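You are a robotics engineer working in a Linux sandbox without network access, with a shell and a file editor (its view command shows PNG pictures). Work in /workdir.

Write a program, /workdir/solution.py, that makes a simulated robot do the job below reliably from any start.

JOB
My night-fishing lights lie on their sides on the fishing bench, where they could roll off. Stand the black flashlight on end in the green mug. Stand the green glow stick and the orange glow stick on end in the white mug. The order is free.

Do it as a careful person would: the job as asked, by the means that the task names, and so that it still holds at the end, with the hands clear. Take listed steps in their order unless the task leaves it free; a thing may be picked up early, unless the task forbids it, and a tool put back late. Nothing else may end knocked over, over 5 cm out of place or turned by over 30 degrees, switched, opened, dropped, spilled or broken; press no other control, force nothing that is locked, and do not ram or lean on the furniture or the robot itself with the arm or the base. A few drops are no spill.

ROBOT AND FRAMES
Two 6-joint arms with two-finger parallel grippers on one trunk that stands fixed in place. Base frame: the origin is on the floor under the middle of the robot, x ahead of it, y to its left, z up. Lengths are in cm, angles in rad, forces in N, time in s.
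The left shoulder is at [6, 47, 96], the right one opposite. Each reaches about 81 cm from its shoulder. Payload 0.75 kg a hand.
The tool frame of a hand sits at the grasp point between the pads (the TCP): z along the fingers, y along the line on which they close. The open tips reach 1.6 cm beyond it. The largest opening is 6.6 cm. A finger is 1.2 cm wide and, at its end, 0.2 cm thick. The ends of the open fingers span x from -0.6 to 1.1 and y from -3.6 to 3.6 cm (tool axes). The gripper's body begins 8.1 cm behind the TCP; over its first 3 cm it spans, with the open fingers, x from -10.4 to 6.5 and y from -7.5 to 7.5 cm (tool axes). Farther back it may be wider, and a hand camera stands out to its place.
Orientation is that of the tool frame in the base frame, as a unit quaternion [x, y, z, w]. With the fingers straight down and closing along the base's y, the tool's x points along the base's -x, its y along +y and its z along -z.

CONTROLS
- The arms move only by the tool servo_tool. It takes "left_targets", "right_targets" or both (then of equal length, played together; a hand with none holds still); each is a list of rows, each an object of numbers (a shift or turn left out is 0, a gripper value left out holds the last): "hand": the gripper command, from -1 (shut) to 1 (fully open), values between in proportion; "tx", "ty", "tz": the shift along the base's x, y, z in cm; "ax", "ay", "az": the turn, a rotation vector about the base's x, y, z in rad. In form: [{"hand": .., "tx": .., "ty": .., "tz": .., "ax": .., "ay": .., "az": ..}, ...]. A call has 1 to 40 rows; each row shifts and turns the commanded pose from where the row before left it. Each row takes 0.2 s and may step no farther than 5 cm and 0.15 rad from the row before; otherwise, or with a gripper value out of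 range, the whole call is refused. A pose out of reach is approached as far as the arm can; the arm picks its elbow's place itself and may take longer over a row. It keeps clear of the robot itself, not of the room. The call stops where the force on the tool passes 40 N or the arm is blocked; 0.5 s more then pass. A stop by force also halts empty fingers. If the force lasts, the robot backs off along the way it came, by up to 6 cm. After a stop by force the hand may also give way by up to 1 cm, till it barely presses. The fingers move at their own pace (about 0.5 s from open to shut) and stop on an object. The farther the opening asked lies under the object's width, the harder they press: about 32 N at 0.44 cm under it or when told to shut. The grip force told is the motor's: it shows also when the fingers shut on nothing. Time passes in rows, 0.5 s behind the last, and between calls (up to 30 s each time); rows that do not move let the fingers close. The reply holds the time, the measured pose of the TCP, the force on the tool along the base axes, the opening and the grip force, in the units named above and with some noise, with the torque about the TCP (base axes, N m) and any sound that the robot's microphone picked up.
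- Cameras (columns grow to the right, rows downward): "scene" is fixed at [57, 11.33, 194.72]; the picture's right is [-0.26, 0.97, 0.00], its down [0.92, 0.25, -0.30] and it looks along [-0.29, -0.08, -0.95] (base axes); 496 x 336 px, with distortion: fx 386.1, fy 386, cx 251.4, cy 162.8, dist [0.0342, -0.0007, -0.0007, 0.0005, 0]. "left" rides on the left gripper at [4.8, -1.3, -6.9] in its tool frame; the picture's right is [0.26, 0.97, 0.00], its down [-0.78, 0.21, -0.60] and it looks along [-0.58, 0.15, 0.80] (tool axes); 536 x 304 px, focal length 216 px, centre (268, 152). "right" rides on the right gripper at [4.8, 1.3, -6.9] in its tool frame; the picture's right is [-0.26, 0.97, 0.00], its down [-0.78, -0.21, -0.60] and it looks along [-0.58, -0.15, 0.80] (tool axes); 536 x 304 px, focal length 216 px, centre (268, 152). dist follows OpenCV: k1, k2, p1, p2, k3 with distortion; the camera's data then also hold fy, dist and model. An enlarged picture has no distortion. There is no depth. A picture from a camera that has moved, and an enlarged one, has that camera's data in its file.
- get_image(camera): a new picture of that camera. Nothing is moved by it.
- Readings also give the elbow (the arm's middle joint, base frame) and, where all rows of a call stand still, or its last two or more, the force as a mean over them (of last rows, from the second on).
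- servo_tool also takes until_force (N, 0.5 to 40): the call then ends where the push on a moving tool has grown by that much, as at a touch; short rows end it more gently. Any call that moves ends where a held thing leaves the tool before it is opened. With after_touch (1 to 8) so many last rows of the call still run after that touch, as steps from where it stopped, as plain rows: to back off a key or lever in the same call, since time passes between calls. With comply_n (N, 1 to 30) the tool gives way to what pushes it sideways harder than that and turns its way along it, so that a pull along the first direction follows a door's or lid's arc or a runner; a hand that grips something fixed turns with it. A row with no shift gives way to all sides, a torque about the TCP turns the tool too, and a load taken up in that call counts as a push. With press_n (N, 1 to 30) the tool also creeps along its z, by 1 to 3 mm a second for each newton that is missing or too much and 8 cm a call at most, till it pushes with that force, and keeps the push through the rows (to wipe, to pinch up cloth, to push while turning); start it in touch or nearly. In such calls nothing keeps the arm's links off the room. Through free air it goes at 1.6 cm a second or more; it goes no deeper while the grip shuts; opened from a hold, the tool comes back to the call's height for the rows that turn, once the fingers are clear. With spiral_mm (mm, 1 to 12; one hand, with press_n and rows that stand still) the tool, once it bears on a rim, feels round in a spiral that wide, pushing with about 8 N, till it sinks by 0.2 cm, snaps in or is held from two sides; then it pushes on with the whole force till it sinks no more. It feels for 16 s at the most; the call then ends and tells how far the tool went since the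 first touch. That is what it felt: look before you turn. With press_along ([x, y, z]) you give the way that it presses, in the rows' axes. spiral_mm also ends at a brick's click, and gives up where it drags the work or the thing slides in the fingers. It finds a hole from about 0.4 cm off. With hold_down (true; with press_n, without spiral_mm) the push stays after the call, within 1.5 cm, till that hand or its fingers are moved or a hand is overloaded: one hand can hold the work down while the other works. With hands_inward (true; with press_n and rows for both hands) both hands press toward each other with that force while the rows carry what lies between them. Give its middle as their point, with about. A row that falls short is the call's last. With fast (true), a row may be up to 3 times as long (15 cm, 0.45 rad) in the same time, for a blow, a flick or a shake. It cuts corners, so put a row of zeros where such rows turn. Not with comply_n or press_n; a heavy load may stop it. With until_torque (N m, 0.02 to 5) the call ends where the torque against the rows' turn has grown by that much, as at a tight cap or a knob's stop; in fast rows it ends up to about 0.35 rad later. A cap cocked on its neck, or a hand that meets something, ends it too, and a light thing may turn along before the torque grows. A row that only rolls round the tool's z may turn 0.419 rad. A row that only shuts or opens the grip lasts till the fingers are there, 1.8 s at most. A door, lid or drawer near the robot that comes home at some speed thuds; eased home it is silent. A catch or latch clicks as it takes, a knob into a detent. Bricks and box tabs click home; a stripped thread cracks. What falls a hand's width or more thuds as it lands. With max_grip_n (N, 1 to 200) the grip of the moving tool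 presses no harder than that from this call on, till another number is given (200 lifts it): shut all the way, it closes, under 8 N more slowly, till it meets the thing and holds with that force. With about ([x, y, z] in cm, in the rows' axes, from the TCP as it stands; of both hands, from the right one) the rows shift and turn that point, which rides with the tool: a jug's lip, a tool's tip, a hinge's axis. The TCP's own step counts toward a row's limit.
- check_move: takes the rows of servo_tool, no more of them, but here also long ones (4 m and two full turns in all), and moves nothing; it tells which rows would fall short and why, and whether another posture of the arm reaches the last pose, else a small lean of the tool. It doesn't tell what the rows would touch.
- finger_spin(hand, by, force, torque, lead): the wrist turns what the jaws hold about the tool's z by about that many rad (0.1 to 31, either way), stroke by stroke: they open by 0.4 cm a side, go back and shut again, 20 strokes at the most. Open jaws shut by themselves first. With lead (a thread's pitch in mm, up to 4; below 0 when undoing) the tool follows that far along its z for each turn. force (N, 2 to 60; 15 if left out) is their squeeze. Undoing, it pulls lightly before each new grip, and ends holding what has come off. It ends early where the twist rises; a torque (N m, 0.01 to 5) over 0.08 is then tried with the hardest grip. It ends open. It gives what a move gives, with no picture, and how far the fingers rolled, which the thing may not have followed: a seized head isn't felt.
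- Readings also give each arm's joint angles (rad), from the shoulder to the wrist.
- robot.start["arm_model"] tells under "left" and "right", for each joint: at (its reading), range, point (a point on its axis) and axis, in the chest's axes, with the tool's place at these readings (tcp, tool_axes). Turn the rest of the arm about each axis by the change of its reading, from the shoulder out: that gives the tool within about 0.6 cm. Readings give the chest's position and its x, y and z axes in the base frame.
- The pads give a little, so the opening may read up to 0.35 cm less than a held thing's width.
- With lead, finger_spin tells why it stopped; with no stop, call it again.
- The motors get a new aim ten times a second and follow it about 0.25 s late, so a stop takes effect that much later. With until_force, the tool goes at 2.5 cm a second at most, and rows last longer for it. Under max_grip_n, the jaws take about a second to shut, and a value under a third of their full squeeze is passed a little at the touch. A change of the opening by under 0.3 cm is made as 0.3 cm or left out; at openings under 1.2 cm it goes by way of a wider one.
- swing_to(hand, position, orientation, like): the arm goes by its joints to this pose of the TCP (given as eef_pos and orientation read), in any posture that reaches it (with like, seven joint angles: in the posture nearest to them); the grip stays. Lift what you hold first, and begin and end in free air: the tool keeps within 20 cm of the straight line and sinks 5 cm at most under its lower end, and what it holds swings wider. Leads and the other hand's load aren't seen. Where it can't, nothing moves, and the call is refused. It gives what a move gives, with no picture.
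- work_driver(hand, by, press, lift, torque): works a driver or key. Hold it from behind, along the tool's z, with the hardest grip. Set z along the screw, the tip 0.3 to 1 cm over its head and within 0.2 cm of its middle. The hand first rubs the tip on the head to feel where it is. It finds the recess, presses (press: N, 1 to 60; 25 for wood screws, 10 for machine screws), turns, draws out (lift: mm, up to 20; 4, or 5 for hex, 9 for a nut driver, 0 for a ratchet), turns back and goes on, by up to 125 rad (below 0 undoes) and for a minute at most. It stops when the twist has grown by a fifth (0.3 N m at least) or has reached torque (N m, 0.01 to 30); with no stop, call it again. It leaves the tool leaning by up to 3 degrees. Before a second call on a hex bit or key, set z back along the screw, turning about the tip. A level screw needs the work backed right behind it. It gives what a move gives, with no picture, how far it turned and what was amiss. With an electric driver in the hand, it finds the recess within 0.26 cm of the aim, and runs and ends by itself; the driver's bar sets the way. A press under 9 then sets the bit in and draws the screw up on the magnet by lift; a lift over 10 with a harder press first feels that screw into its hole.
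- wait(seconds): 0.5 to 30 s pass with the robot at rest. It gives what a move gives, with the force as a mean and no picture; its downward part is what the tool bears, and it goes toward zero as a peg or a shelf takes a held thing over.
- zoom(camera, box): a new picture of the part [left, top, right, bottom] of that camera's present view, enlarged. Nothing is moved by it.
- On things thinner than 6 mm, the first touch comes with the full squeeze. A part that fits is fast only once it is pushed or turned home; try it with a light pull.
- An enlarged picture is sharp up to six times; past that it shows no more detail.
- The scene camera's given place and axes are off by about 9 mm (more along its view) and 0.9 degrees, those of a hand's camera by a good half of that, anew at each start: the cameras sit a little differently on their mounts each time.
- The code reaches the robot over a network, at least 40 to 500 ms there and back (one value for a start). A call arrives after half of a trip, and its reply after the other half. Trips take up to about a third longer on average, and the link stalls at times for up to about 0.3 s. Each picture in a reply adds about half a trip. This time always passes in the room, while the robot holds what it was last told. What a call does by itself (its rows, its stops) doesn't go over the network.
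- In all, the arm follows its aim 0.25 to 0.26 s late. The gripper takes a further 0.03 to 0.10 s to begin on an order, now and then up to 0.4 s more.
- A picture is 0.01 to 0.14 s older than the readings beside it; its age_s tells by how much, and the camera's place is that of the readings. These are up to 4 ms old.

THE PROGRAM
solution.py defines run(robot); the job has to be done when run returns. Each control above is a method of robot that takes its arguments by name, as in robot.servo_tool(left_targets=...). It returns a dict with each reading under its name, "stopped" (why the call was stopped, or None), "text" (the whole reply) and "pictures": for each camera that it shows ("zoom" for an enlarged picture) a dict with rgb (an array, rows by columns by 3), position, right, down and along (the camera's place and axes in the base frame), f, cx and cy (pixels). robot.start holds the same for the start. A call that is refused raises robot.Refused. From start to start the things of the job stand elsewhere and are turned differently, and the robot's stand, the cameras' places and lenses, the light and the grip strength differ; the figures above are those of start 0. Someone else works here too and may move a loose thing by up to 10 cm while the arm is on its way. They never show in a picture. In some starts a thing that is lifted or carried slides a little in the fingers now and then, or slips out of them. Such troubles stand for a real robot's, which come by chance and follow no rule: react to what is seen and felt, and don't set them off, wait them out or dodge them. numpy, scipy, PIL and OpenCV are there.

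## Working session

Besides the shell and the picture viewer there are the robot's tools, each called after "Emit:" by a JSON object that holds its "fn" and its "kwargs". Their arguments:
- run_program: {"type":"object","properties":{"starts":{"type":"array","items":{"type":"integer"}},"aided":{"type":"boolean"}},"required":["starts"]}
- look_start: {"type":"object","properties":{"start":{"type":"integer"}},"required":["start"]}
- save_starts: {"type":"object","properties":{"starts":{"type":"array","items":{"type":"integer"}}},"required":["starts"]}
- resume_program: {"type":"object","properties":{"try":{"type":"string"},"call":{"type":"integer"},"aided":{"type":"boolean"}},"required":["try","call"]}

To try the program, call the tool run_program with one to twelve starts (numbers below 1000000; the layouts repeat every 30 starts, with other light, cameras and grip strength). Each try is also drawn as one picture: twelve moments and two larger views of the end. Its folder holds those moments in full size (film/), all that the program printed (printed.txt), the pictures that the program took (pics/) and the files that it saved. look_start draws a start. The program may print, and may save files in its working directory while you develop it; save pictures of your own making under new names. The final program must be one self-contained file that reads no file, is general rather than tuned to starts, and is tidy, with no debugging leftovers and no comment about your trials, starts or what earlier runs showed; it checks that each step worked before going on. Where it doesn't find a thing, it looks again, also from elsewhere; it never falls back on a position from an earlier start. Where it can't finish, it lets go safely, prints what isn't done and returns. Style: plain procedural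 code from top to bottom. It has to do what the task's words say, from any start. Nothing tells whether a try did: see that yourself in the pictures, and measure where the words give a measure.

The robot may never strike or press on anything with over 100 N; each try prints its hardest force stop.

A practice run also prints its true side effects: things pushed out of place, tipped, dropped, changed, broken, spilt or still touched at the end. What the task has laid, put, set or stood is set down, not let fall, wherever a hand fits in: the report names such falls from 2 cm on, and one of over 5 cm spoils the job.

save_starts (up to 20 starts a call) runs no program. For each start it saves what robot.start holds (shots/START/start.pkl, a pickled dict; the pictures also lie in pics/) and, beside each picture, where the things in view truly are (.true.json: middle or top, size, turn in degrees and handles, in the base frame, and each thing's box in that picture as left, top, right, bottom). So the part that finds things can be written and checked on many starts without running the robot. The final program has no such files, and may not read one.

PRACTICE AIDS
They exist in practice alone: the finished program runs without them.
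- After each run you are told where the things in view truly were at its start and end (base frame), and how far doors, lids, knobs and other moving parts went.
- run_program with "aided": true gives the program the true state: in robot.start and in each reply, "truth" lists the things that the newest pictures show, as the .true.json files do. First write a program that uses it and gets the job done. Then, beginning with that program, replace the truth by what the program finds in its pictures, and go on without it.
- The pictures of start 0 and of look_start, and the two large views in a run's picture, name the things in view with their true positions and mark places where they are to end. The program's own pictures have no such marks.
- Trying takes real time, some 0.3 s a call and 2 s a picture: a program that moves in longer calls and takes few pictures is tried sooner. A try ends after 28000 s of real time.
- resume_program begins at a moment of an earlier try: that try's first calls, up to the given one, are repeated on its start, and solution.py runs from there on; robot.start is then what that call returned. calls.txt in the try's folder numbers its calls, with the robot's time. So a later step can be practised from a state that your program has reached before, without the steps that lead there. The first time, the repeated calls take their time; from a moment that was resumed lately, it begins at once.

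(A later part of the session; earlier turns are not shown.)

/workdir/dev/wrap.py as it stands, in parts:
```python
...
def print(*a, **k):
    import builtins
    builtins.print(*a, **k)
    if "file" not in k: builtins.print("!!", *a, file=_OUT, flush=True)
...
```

```bash
cd /workdir; cmp solution.py dev/sol_022.py && echo same; ls runs/022_start200 runs/022_start200/film; python -c "
from PIL import Image; import glob
for f in sorted(glob.glob('runs/022_start200/film/*'))+['runs/022_start200/film.png']:
    if f.endswith('png'): print(f, Image.open(f).size)"
```

```text
same
runs/022_start200:
calls.txt
film
film.png
pics
printed.txt
solution.py

runs/022_start200/film:
00_0s.png
01_15s.png
02_35s.png
03_55s.png
04_77s.png
05_90s.png
06_101s.png
07_118s.png
08_143s.png
09_164s.png
10_199s.png
11_212s.png
runs/022_start200/film/00_0s.png (640, 400)
runs/022_start200/film/01_15s.png (640, 400)
runs/022_start200/film/02_35s.png (640, 400)
runs/022_start200/film/03_55s.png (640, 400)
runs/022_start200/film/04_77s.png (640, 400)
runs/022_start200/film/05_90s.png (640, 400)
runs/022_start200/film/06_101s.png (640, 400)
runs/022_start200/film/07_118s.png (640, 400)
runs/022_start200/film/08_143s.png (640, 400)
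runs/022_start200/film/09_164s.png (640, 400)
runs/022_start200/film/10_199s.png (640, 400)
runs/022_start200/film/11_212s.png (640, 400)
runs/022_start200/film.png (1280, 1000)
```

View /workdir/runs/022_start211/film.png

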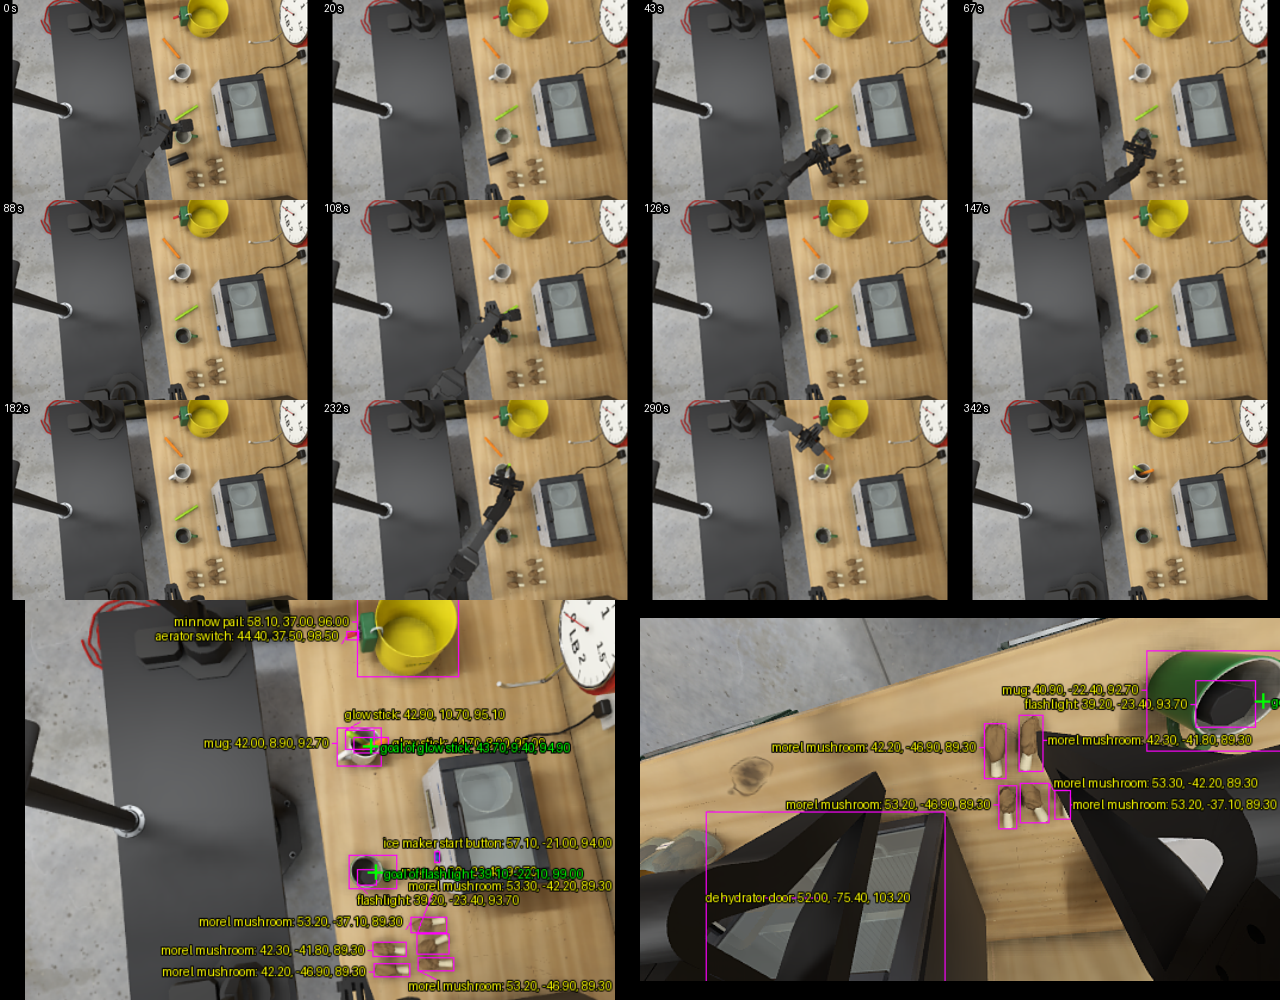

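```bash
cd /workdir && python - <<'EOF'
from PIL import Image, ImageDraw
import glob
W,H=320,440
out=Image.new('RGB',(W*6,H*2))
for k,d in enumerate(sorted(glob.glob('runs/022_start2*'))):
    im=Image.open(sorted(glob.glob(d+'/film/*.png'))[-1]).convert('RGB').crop((280,70,480,345)).resize((W,H),Image.LANCZOS)
    ImageDraw.Draw(im).text((4,4),d[-3:],fill=(255,0,0))
    out.paste(im,(k%6*W,k//6*H))
out.save('dev/ends_022.png')
Image.open('runs/022_start211/film.png').crop((300,720,620,920)).resize((1280,800),Image.LANCZOS).save('dev/goal_211.png')
EOF
```

```text
(no output)
```

View /workdir/dev/ends_022.png

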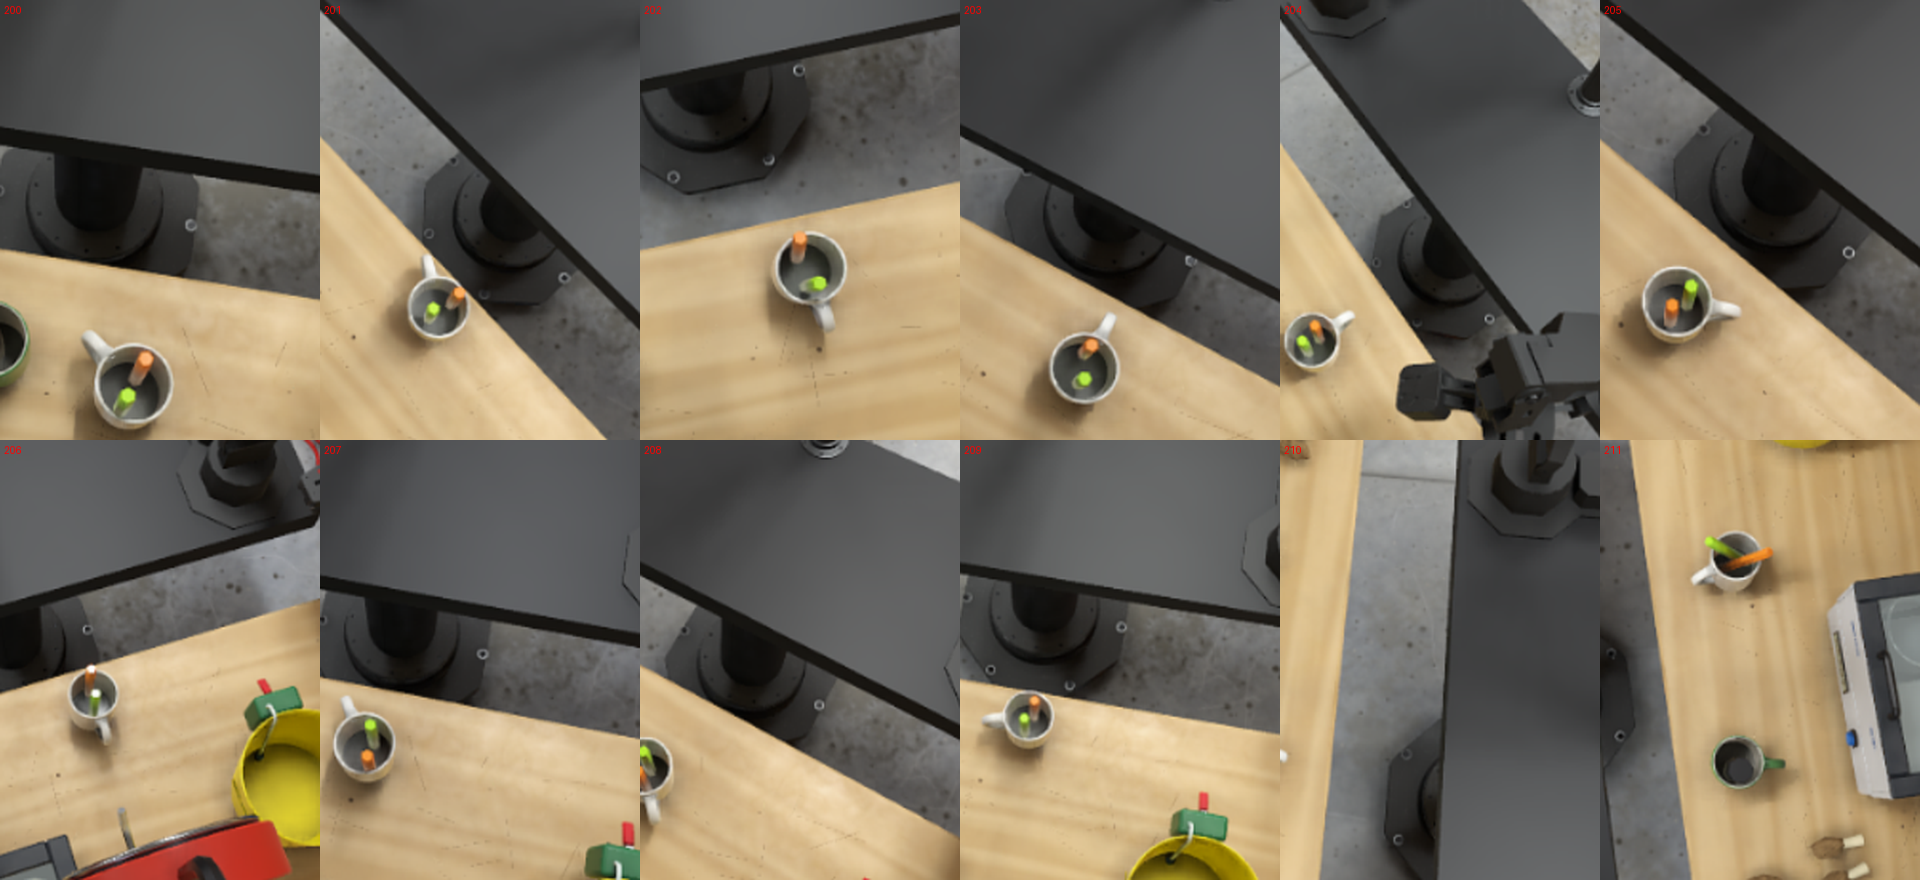

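View /workdir/dev/goal_211.png

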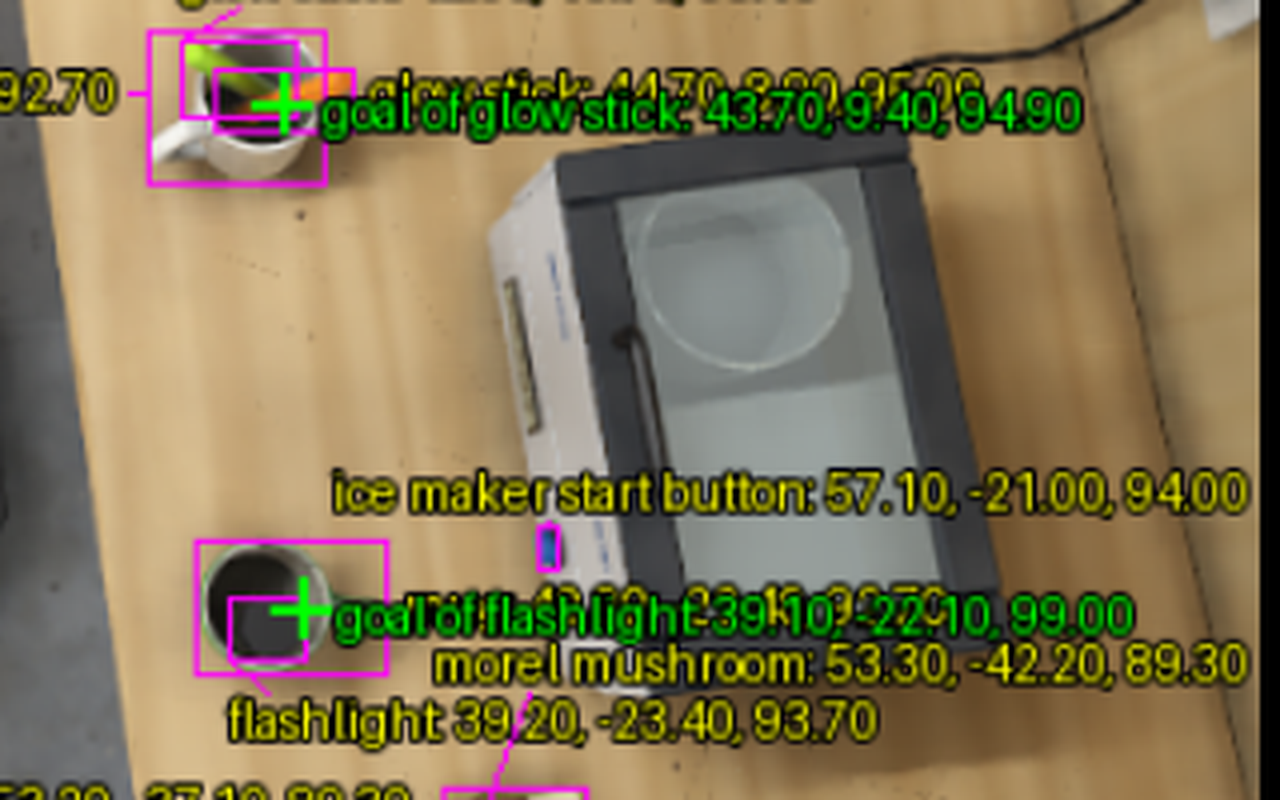

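```bash
cd /workdir && ls start0/pics shots/0/pics; python - <<'EOF'
import json
d=json.load(open('shots/0/pics/'+[f for f in __import__('os').listdir('shots/0/pics') if 'scene' in f and 'true' in f][0]))
for t in (d if isinstance(d,list) else d.get('things',d)): print(t)
EOF
python - <<'EOF'
from PIL import Image
import glob
ds=sorted(glob.glob('/workdir/runs/022_start2*'))
out=Image.new('RGB',(640*3,400*2))
for k,d in enumerate([ds[i] for i in (0,2,4,6,8,10)]):
    out.paste(Image.open(d+'/film.png').convert('RGB').crop((0,600,640,1000)),(k%3*640,k//3*400))
out.save('/workdir/dev/ends_022b.png')
EOF
```

```text
shots/0/pics:
000_left.json
000_left.png
000_left.true.json
000_right.json
000_right.png
000_right.true.json
000_scene.json
000_scene.png
000_scene.true.json

start0/pics:
000_left.json
000_left.png
000_right.json
000_right.png
000_scene.json
000_scene.png
{'name': 'flashlight', 'centre': [39.4, -29.0, 90.0], 'size': [10.0, 4.0, 4.0], 'yaw': 99.0, 'tilt': 0, 'foot_top_z': [88.0, 92.0], 'box': [112, 176, 152, 193]}
{'name': 'mug', 'centre': [51.1, -28.0, 92.7], 'size': [11.6, 7.8, 9.5], 'yaw': -100.0, 'tilt': 0, 'foot_top_z': [88.0, 97.5], 'handles': [[50.2, -33.3, 93.5]], 'box': [95, 209, 142, 244]}
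{'name': 'glow stick', 'centre': [46.9, -14.5, 88.7], 'size': [14.0, 1.6, 1.4], 'yaw': -133.0, 'tilt': 0, 'foot_top_z': [88.0, 89.4], 'box': [160, 202, 189, 248]}
{'name': 'mug', 'centre': [46.5, 4.5, 92.7], 'size': [11.6, 7.8, 9.5], 'yaw': 171.0, 'tilt': 0, 'foot_top_z': [88.0, 97.5], 'handles': [[41.2, 5.3, 93.5]], 'box': [221, 219, 254, 263]}
{'name': 'glow stick', 'centre': [40.2, 16.4, 88.7], 'size': [14.0, 1.6, 1.4], 'yaw': 165.0, 'tilt': 0, 'foot_top_z': [88.0, 89.4], 'box': [275, 208, 304, 255]}
{'name': 'aerator switch', 'centre': [49.4, 32.5, 98.5], 'handles': [[48.6, 32.5, 98.1]], 'moves': 'turns', 'axis': [0.0, 1.0, 0.0], 'pivot': [51.1, 32.5, 99.3], 'now': -0.0, 'shut_open': [0.0, 50.0], 'box': [348, 275, 355, 289]}
{'name': 'minnow pail', 'centre': [63.1, 32.0, 96.0], 'size': [20.0, 23.2, 16.0], 'yaw': -90.0, 'tilt': 0, 'foot_top_z': [88.0, 104.0], 'box': [294, 285, 385, 339]}
{'name': 'ice maker start button', 'centre': [62.1, -26.0, 94.0], 'handles': [[61.7, -26.0, 94.0]], 'moves': 'slides', 'axis': [1.0, 0.0, 0.0], 'now': -0.0, 'shut_open': [0.0, 0.4], 'box': [101, 266, 111, 271]}
{'name': 'morel mushroom', 'centre': [47.3, -46.8, 89.3], 'size': [8.5, 3.2, 2.7], 'yaw': 164.0, 'tilt': 0, 'foot_top_z': [88.0, 90.7], 'box': [50, 183, 74, 210]}
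{'name': 'ice maker lid', 'centre': [72.7, -19.8, 109.4], 'handles': [[64.8, -19.8, 113.0]], 'moves': 'turns', 'axis': [0.0, 1.0, 0.0], 'pivot': [83.2, -12.0, 109.5], 'now': -0.0, 'shut_open': [0.0, 100.0], 'box': [1, 258, 175, 340]}
```

View /workdir/start0/pics/000_scene.png

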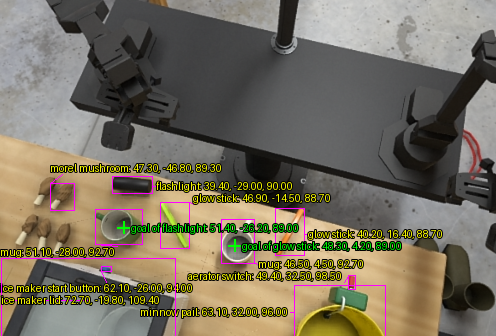

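View /workdir/dev/ends_022b.png

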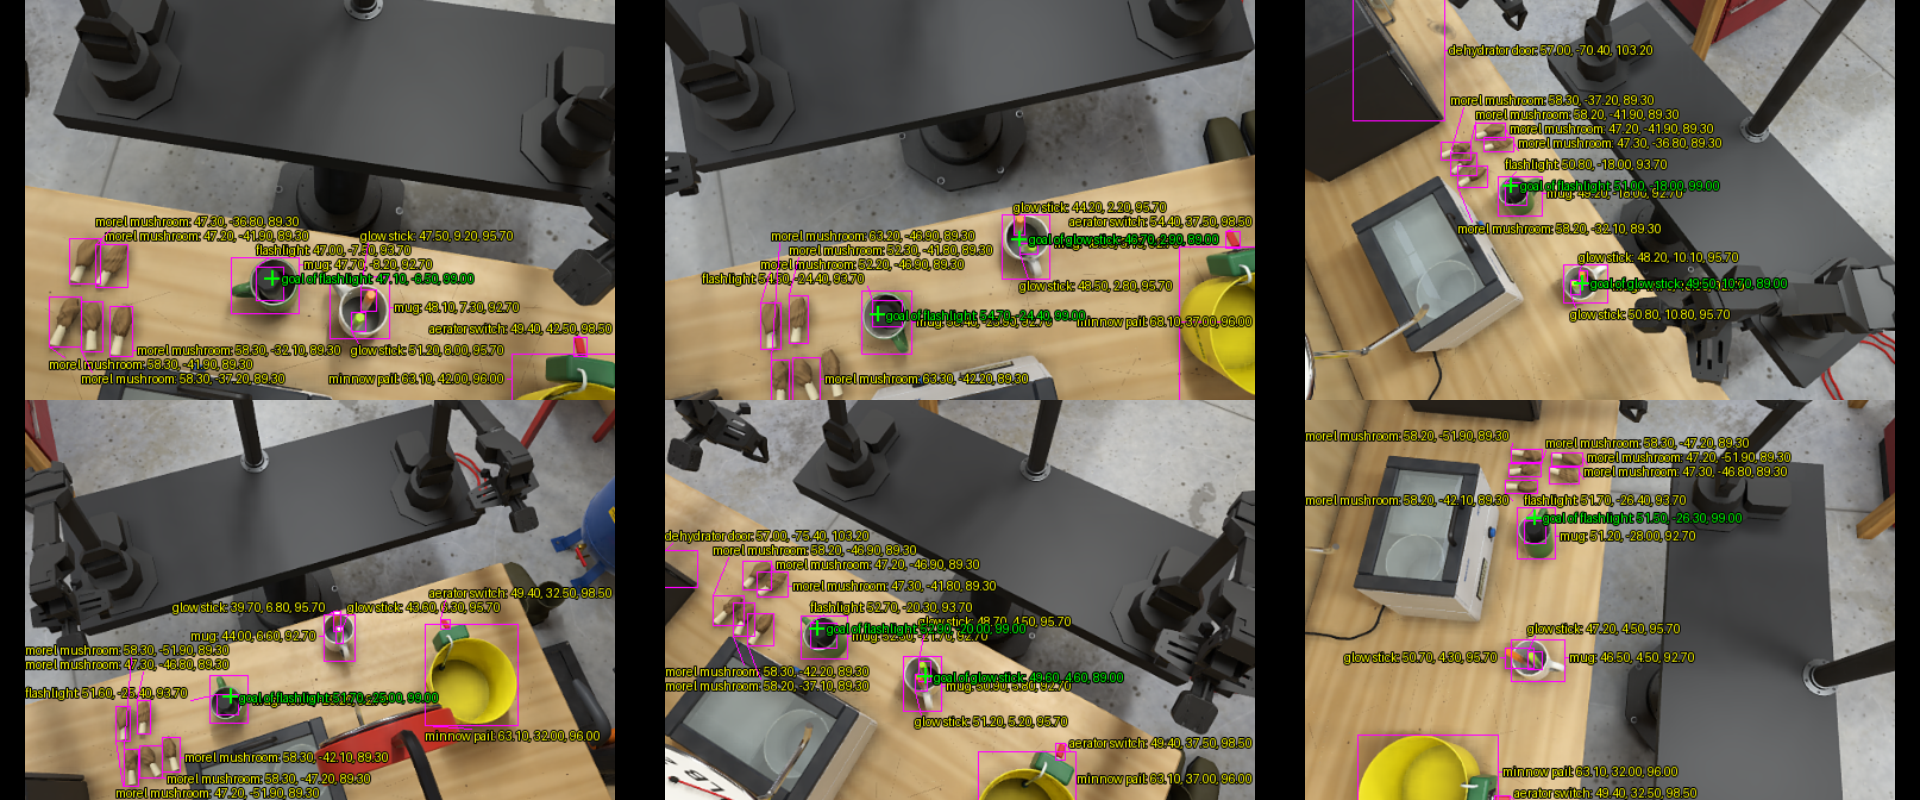

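```bash
cd /workdir && python - <<'EOF'
import numpy as np
E={200:[(47.0,-7.5),(47.7,-8.2,-72),(51.2,8.0),(47.5,9.2),(48.1,7.3,-130)],
201:[(50.5,-21.4),(50.5,-19.6,93),(41.7,8.1),(38.0,8.8),(39.6,6.7,-121)],
202:[(54.5,-24.4),(56.4,-23.9,14),(48.5,2.8),(44.2,2.2),(48.5,3.1,7)],
203:[(46.6,-25.9),(48.2,-25.2,23),(41.6,8.7),(38.1,7.7),(38.4,8.3,179)],
204:[(50.8,-18.0),(49.2,-18.0,-179),(50.8,10.8),(48.2,10.1),(47.7,10.6,-178)],
205:[(52.7,-22.6),(51.0,-23.5,-161),(44.2,7.4),(47.1,7.2),(44.7,8.4,124)],
206:[(51.6,-25.4),(49.9,-25.2,-175),(43.6,6.3),(39.7,6.8),(44.0,6.6,1)],
207:[(51.2,-23.3),(49.2,-23.0,180),(43.2,4.4),(47.0,4.8),(43.2,2.8,-145)],
208:[(52.7,-20.3),(52.6,-21.7,-100),(48.7,4.5),(51.2,5.2),(50.9,5.8,42)],
209:[(53.1,-26.7),(54.1,-25.2,67),(47.4,3.7),(44.4,4.7),(46.3,2.3,-78)],
210:[(51.7,-26.4),(51.2,-28.0,-99),(47.2,4.5),(50.7,4.3),(46.5,4.5,171)],
211:[(39.2,-23.4),(40.9,-22.4,-11),(42.9,10.7),(44.7,8.9),(42.0,8.9,-161)]}
ax=lambda m:np.array(m[:2])-1.87*np.array([np.cos(np.radians(m[2])),np.sin(np.radians(m[2]))])
for s,(f,g,a,b,w) in E.items(): print(s,[round(float(np.linalg.norm(p-ax(m))),1) for p,m in((f,g),(a,w),(b,w))])
EOF
head -30 runs/022_start205/calls.txt | cut -c1-260; ls runs/022_start205/pics | head -20; ls runs/022_start205/pics | wc -l
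```

```text
200 [1.1, 2.0, 1.9]
201 [0.1, 1.2, 2.6]
202 [0.1, 1.9, 2.5]
203 [0.1, 1.4, 2.2]
204 [0.3, 1.2, 1.5]
205 [0.3, 1.6, 1.4]
206 [0.4, 1.5, 2.4]
207 [0.3, 1.6, 2.5]
208 [0.5, 0.8, 1.8]
209 [0.3, 1.5, 1.6]
210 [0.3, 1.2, 2.4]
211 [1.4, 1.5, 1.1]
1 2.1 s servo_tool
2 3.0 s servo_tool
3 3.1 s get_image
4 3.6 s zoom
5 3.9 s zoom
6 5.7 s zoom
7 7.6 s zoom
8 8.0 s zoom
9 12.1 s servo_tool
10 12.2 s get_image
11 16.5 s servo_tool
12 18.9 s servo_tool
13 23.8 s servo_tool
14 23.9 s get_image
15 26.2 s servo_tool
16 26.4 s get_image
17 28.3 s servo_tool
18 29.3 s servo_tool
19 29.4 s get_image
20 31.1 s servo_tool
21 32.2 s servo_tool
22 33.2 s servo_tool
23 34.1 s servo_tool
24 35.0 s servo_tool
25 35.9 s servo_tool
26 36.7 s servo_tool
27 37.8 s servo_tool
28 38.9 s servo_tool
29 41.9 s servo_tool
30 42.1 s get_image
000_left.json
000_left.png
000_right.json
000_right.png
000_scene.json
000_scene.png
003_scene.json
003_scene.png
004_zoom.json
004_zoom.png
005_zoom.json
005_zoom.png
006_zoom.json
006_zoom.png
007_zoom.json
007_zoom.png
008_zoom.json
008_zoom.png
011_right.json
011_right.png
154
```

```bash
cd /workdir && for s in 201 202 205 206 211 204 209; do echo "== $s"; awk '{t=$2; d=t-p; p=t; printf "%s%s", ($4=="servo_tool"? sprintf("%.1f",d) : ($4=="zoom"?"z":"["$1"I]")), " "} END{print ""}' runs/022_start$s/calls.txt; ls runs/022_start$s/pics | grep 'scene.png' | tr '\n' ' '; echo; done
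```

```text
== 201
2.5 2.7 [3I] z z z z z 4.6 [10I] 4.6 2.4 6.1 [14I] 2.2 [16I] 1.9 [18I] 1.4 0.9 1.1 1.1 0.8 0.9 1.1 1.0 3.1 [28I] 7.1 [30I] 3.4 [32I] 3.4 [34I] z 1.5 0.8 0.9 [39I] z 2.0 [42I] 3.3 0.9 0.9 1.2 0.9 0.9 1.4 1.1 2.3 1.1 [53I] 8.0 0.9 [56I] z z z z 1.9 5.1 [63I] 2.9 1.1 [66I] 1.9 1.0 0.8 [70I] 1.5 0.9 1.0 1.1 1.1 0.8 1.1 1.1 3.0 [80I] 6.1 [82I] 3.4 [84I] 2.2 [86I] 2.0 [88I] 2.1 1.0 1.0 0.8 0.9 1.5 1.1 2.2 1.9 [98I] 6.7 0.8 [101I] z z z z 1.9 7.0 [108I] 2.7 [110I] 1.2 1.7 6.5 1.1 [115I] z z z z 1.7 5.5 [122I] 2.3 [124I] 1.7 [126I] 1.5 1.1 1.1 0.9 0.8 0.9 0.9 0.8 1.3 1.1 3.0 6.1 1.3 [140I] z z z z 1.7 6.8 [147I] 2.3 [149I] 1.8 [151I] 1.5 0.9 1.1 1.0 0.9 0.9 0.8 0.9 0.9 1.1 1.0 2.7 [164I] 8.9 1.3 [167I] 4.4 [169I] z 2.5 0.8 [173I] z 1.8 [176I] 2.9 1.1 0.9 1.4 1.1 2.1 1.6 [184I] 9.1 1.6 0.9 [188I] z z z 
000_scene.png 004_scene.png 068_scene.png 122_scene.png 138_scene.png 166_scene.png 219_scene.png 
== 202
2.3 2.7 [3I] z z z z z 4.1 [10I] 4.5 2.0 6.9 [14I] 2.9 [16I] 1.6 [18I] 1.6 1.1 1.1 0.8 1.1 1.6 3.1 [26I] 6.5 [28I] 3.4 [30I] 2.4 0.9 [33I] 1.6 0.9 1.1 [37I] 2.2 0.9 0.9 1.1 0.8 0.9 0.9 1.5 1.1 2.1 1.1 [49I] 6.3 0.9 [52I] z z z z 2.3 5.0 [59I] 2.3 [61I] 1.9 1.0 [64I] 1.5 0.9 0.9 1.1 1.4 0.9 0.8 1.3 1.1 2.7 [75I] 6.3 [77I] 4.3 [79I] 2.8 [81I] z 1.7 0.9 0.9 [86I] z 2.0 0.9 [90I] 2.2 0.9 1.3 0.9 1.7 1.1 2.1 1.4 [99I] 7.3 0.9 [102I] z z z z z 1.8 6.5 [110I] 2.3 [112I] 1.5 [114I] 1.6 1.0 1.2 0.9 1.3 1.1 1.1 2.1 4.1 1.2 [125I] z z z z z 1.8 5.3 [133I] 2.7 [135I] 1.5 [137I] 1.5 1.1 1.1 0.9 0.9 0.8 0.9 0.9 0.9 1.3 1.1 2.8 [150I] 9.0 2.5 [153I] 3.4 [155I] z 2.5 [158I] z 1.8 1.1 0.9 [163I] 2.5 0.8 0.9 1.1 0.9 0.9 0.9 0.9 0.8 0.9 1.5 1.1 2.1 1.1 [178I] 9.2 0.9 0.9 [182I] z z 
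000_scene.png 004_scene.png 064_scene.png 124_scene.png 150_scene.png 213_scene.png 
== 205
2.1 0.9 [3I] z z z z z 4.1 [10I] 4.3 2.4 4.9 [14I] 2.3 [16I] 1.9 1.0 [19I] 1.7 1.1 1.0 0.9 0.9 0.9 0.8 1.1 1.1 3.0 [30I] 7.1 [32I] 3.6 [34I] 3.9 [36I] z 1.8 [39I] z 1.8 [42I] 2.1 0.9 1.2 0.9 0.9 0.8 1.5 1.1 2.0 1.6 [53I] 7.4 1.0 [56I] z z z z z z 1.8 5.5 [65I] 3.0 [67I] 1.7 [69I] 1.5 0.9 1.1 1.0 0.9 0.9 1.5 3.0 5.1 1.3 [80I] z z z z z z 1.8 6.5 [89I] 2.9 [91I] 1.9 [93I] 1.5 1.0 1.3 1.0 0.8 1.1 2.8 5.6 1.2 [103I] z z z z z z 1.8 6.1 [112I] 2.6 [114I] 1.9 [116I] 1.3 0.8 1.1 1.0 0.9 0.9 1.6 2.6 [125I] 5.5 [127I] 4.3 [129I] 1.3 0.8 1.1 [133I] 2.0 0.9 0.8 [137I] 2.2 0.9 1.0 0.9 0.9 0.9 0.8 1.4 1.1 2.0 1.1 [149I] 6.9 0.9 [152I] z z z z 1.9 7.3 [159I] 2.2 1.2 [162I] 2.3 0.8 [165I] 1.5 1.0 1.1 0.9 0.8 0.9 1.5 1.0 3.2 [175I] 9.0 4.4 [178I] 2.9 [180I] z 3.1 1.0 0.9 [185I] z 2.4 1.0 [189I] 3.0 0.9 1.1 0.8 0.9 0.9 1.6 1.1 2.3 1.9 [200I] 9.1 1.4 0.9 [204I] z z 
000_scene.png 003_scene.png 068_scene.png 097_scene.png 124_scene.png 179_scene.png 236_scene.png 
== 206
2.1 1.1 [3I] z z z z z z z z 4.9 [13I] 4.7 2.4 5.3 [17I] 2.5 [19I] 2.0 [21I] 1.8 1.2 1.3 1.0 1.0 1.0 1.5 1.2 3.2 [31I] 6.2 [33I] 3.3 [35I] z 1.7 [38I] z 2.4 1.0 1.0 [43I] 2.5 1.2 1.7 1.0 1.0 1.0 1.7 1.3 2.5 1.7 [54I] 9.1 1.0 [57I] z z z z z z z 2.1 6.0 [67I] 2.4 [69I] 2.1 [71I] 1.7 1.3 1.2 1.0 1.1 1.4 1.2 2.9 [80I] 6.4 [82I] 3.4 [84I] z 2.7 1.0 [88I] z 2.0 1.0 [92I] 2.3 1.0 1.1 [96I] 2.4 1.1 1.2 1.1 1.1 1.6 1.3 2.2 1.7 [106I] 8.0 1.1 [109I] z z z z z z 3.1 6.6 [118I] 2.5 [120I] 2.3 [122I] 1.4 1.9 6.4 1.1 [127I] z z z 2.2 7.7 [133I] 2.8 [135I] 2.3 [137I] 1.5 1.3 1.2 1.4 1.1 1.2 1.7 2.8 1.1 1.6 7.3 2.1 [150I] z z z 2.3 8.1 [156I] 2.8 [158I] 2.1 [160I] 1.5 1.0 1.2 1.4 1.1 1.2 1.9 3.1 [169I] 5.7 [171I] 4.0 [173I] 1.3 1.4 1.0 [177I] 2.3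 1.0 [180I] 2.3 1.2 1.2 1.2 1.0 1.1 1.6 1.2 2.3 2.1 [191I] 6.4 1.0 [194I] z z z z z 
000_scene.png 003_scene.png 070_scene.png 132_scene.png 152_scene.png 178_scene.png 226_scene.png 
== 211
2.1 1.0 [3I] z z z z z 4.9 [10I] 4.7 1.9 6.2 [14I] 3.0 [16I] 1.8 [18I] 1.4 0.9 1.2 1.1 1.0 0.9 1.1 3.1 [27I] 8.0 [29I] 4.6 [31I] 1.6 1.0 [34I] 1.9 1.0 1.0 [38I] 2.3 1.0 1.1 1.1 0.9 0.9 1.0 1.5 2.0 2.1 2.0 [50I] 7.9 0.9 [53I] z z z z 4.4 [59I] 5.0 [61I] 5.2 [63I] 6.3 [65I] 5.2 [67I] 6.0 [69I] 5.8 [71I] 5.6 [73I] 4.5 [75I] 4.8 2.1 4.5 [79I] 2.2 [81I] 1.8 [83I] 1.6 1.1 1.1 1.0 0.9 1.0 0.9 1.0 0.9 1.3 1.2 2.2 1.1 1.6 4.7 1.3 [100I] z z z z 2.1 6.4 [107I] 2.8 [109I] 1.8 [111I] 1.6 1.1 1.1 1.0 0.9 0.9 0.9 1.4 1.1 2.7 [122I] 7.8 [124I] 3.6 [126I] z 1.7 1.0 [130I] z 2.0 1.2 0.9 [135I] 2.6 1.3 1.1 1.3 1.0 0.9 1.8 1.2 2.3 2.9 [146I] 8.7 1.0 [149I] z z z z 1.8 5.1 [156I] 2.4 [158I] 1.7 1.0 1.1 [162I] 2.1 1.1 1.2 0.9 0.9 0.9 1.4 1.1 3.0 [172I] 8.1 [174I] 4.8 [176I] z 1.5 1.2 [180I] z 2.1 1.0 [184I] 1.4 [186I] 2.6 1.1 1.4 0.9 1.0 1.0 1.0 1.0 1.2 1.5 0.9 2.1 1.2 [200I] 7.6 0.9 [203I] z z z 
000_scene.png 003_scene.png 067_scene.png 077_scene.png 083_scene.png 088_scene.png 093_scene.png 124_scene.png 178_scene.png 236_scene.png 
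== 204
2.1 2.9 [3I] z z z z z 4.7 [10I] 4.8 2.3 8.8 [14I] 2.6 [16I] 1.3 1.6 8.8 0.9 [21I] z z z z z 2.5 7.6 [29I] 3.1 [31I] 1.9 1.0 [34I] 1.5 0.9 1.0 1.2 1.4 0.9 1.0 1.8 3.4 [44I] 5.5 [46I] 4.4 [48I] 1.3 [50I] 2.0 1.0 1.0 [54I] 2.4 1.1 1.1 1.0 1.0 1.0 1.5 1.6 2.2 2.1 [65I] 9.2 1.6 1.0 [69I] z z z z z z 2.6 6.4 [78I] 2.3 [80I] 1.9 [82I] 1.6 1.0 1.0 1.2 1.5 1.0 1.0 1.0 1.6 1.1 3.6 [94I] 6.7 [96I] 4.5 [98I] z 2.3 1.0 [102I] z 2.4 [105I] 2.5 1.0 1.2 1.0 1.1 0.9 1.0 1.0 1.8 1.2 2.3 3.0 [118I] 9.0 1.0 [121I] z z z z z z 1.9 7.1 [130I] 2.3 [132I] 1.9 [134I] 1.7 1.1 1.3 1.2 1.0 0.9 1.0 1.0 1.6 1.1 3.0 [146I] 9.2 2.7 [149I] 3.3 [151I] z 3.0 [154I] z 1.9 1.1 1.0 [159I] 3.4 1.0 1.3 1.0 1.6 1.2 2.3 1.7 [168I] 6.1 0.9 [171I] z z z z z 
000_scene.png 003_scene.png 027_scene.png 086_scene.png 146_scene.png 201_scene.png 
== 209
2.1 1.0 [3I] z z z z z 4.1 [10I] 4.1 2.3 5.2 [14I] 2.4 [16I] 1.4 1.8 5.2 1.1 [21I] z z z z z 2.4 4.8 [29I] 2.4 [31I] 2.0 [33I] 1.6 1.2 1.3 0.9 1.0 1.1 1.3 1.2 3.1 [43I] 8.0 [45I] 4.3 [47I] 3.2 [49I] z 1.7 1.0 0.9 [54I] z 2.4 0.9 1.0 [59I] 2.2 1.0 0.9 1.4 0.9 0.9 1.0 1.3 1.2 2.3 1.2 [71I] 7.6 0.9 [74I] z z z z 1.9 5.7 [81I] 3.3 1.1 [84I] 2.1 [86I] 1.4 0.9 1.2 1.1 0.9 1.2 1.7 3.1 [95I] 6.5 [97I] 3.5 [99I] 1.4 1.1 [102I] 2.2 1.0 [105I] 2.3 1.0 1.3 1.0 0.9 1.0 1.3 1.2 2.3 1.1 [116I] 6.4 0.9 [119I] z z z z z z 1.8 5.1 [128I] 2.2 [130I] 2.0 [132I] 1.4 1.1 1.2 0.9 0.9 1.0 0.9 1.3 1.2 2.7 [143I] 8.0 [145I] 4.9 [147I] 3.5 [149I] 3.9 [151I] z 3.0 1.1 [155I] z 2.2 0.9 [159I] 3.2 0.9 1.4 1.0 1.6 1.1 2.2 1.6 [168I] 8.7 1.0 [171I] z z z z 
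000_scene.png 003_scene.png 026_scene.png 091_scene.png 143_scene.png 201_scene.png 
```

```bash
cd /workdir && python - <<'EOF'
from PIL import Image, ImageDraw
import json, numpy as np
rows={201:['122','138','166'],202:['124','150'],205:['068','097','124'],206:['132','152','178'],211:['093','124'],204:['003','027'],209:['003','026']}
tiles=[]
for s,ps in rows.items():
    for p in ps:
        f=f'runs/022_start{s}/pics/{p}_scene'
        tiles.append((f'{s}:{p}',Image.open(f+'.png').convert('RGB')))
W,H=372,252
out=Image.new('RGB',(W*5,H*4))
for k,(n,im) in enumerate(tiles):
    im=im.resize((W,H),Image.LANCZOS); d=ImageDraw.Draw(im); d.rectangle((0,0,60,14),fill=(0,0,0)); d.text((3,2),n,fill=(255,255,0))
    out.paste(im,(k%5*W,k//5*H))
out.save('dev/events_022.png')
EOF
```

```text
(no output)
```

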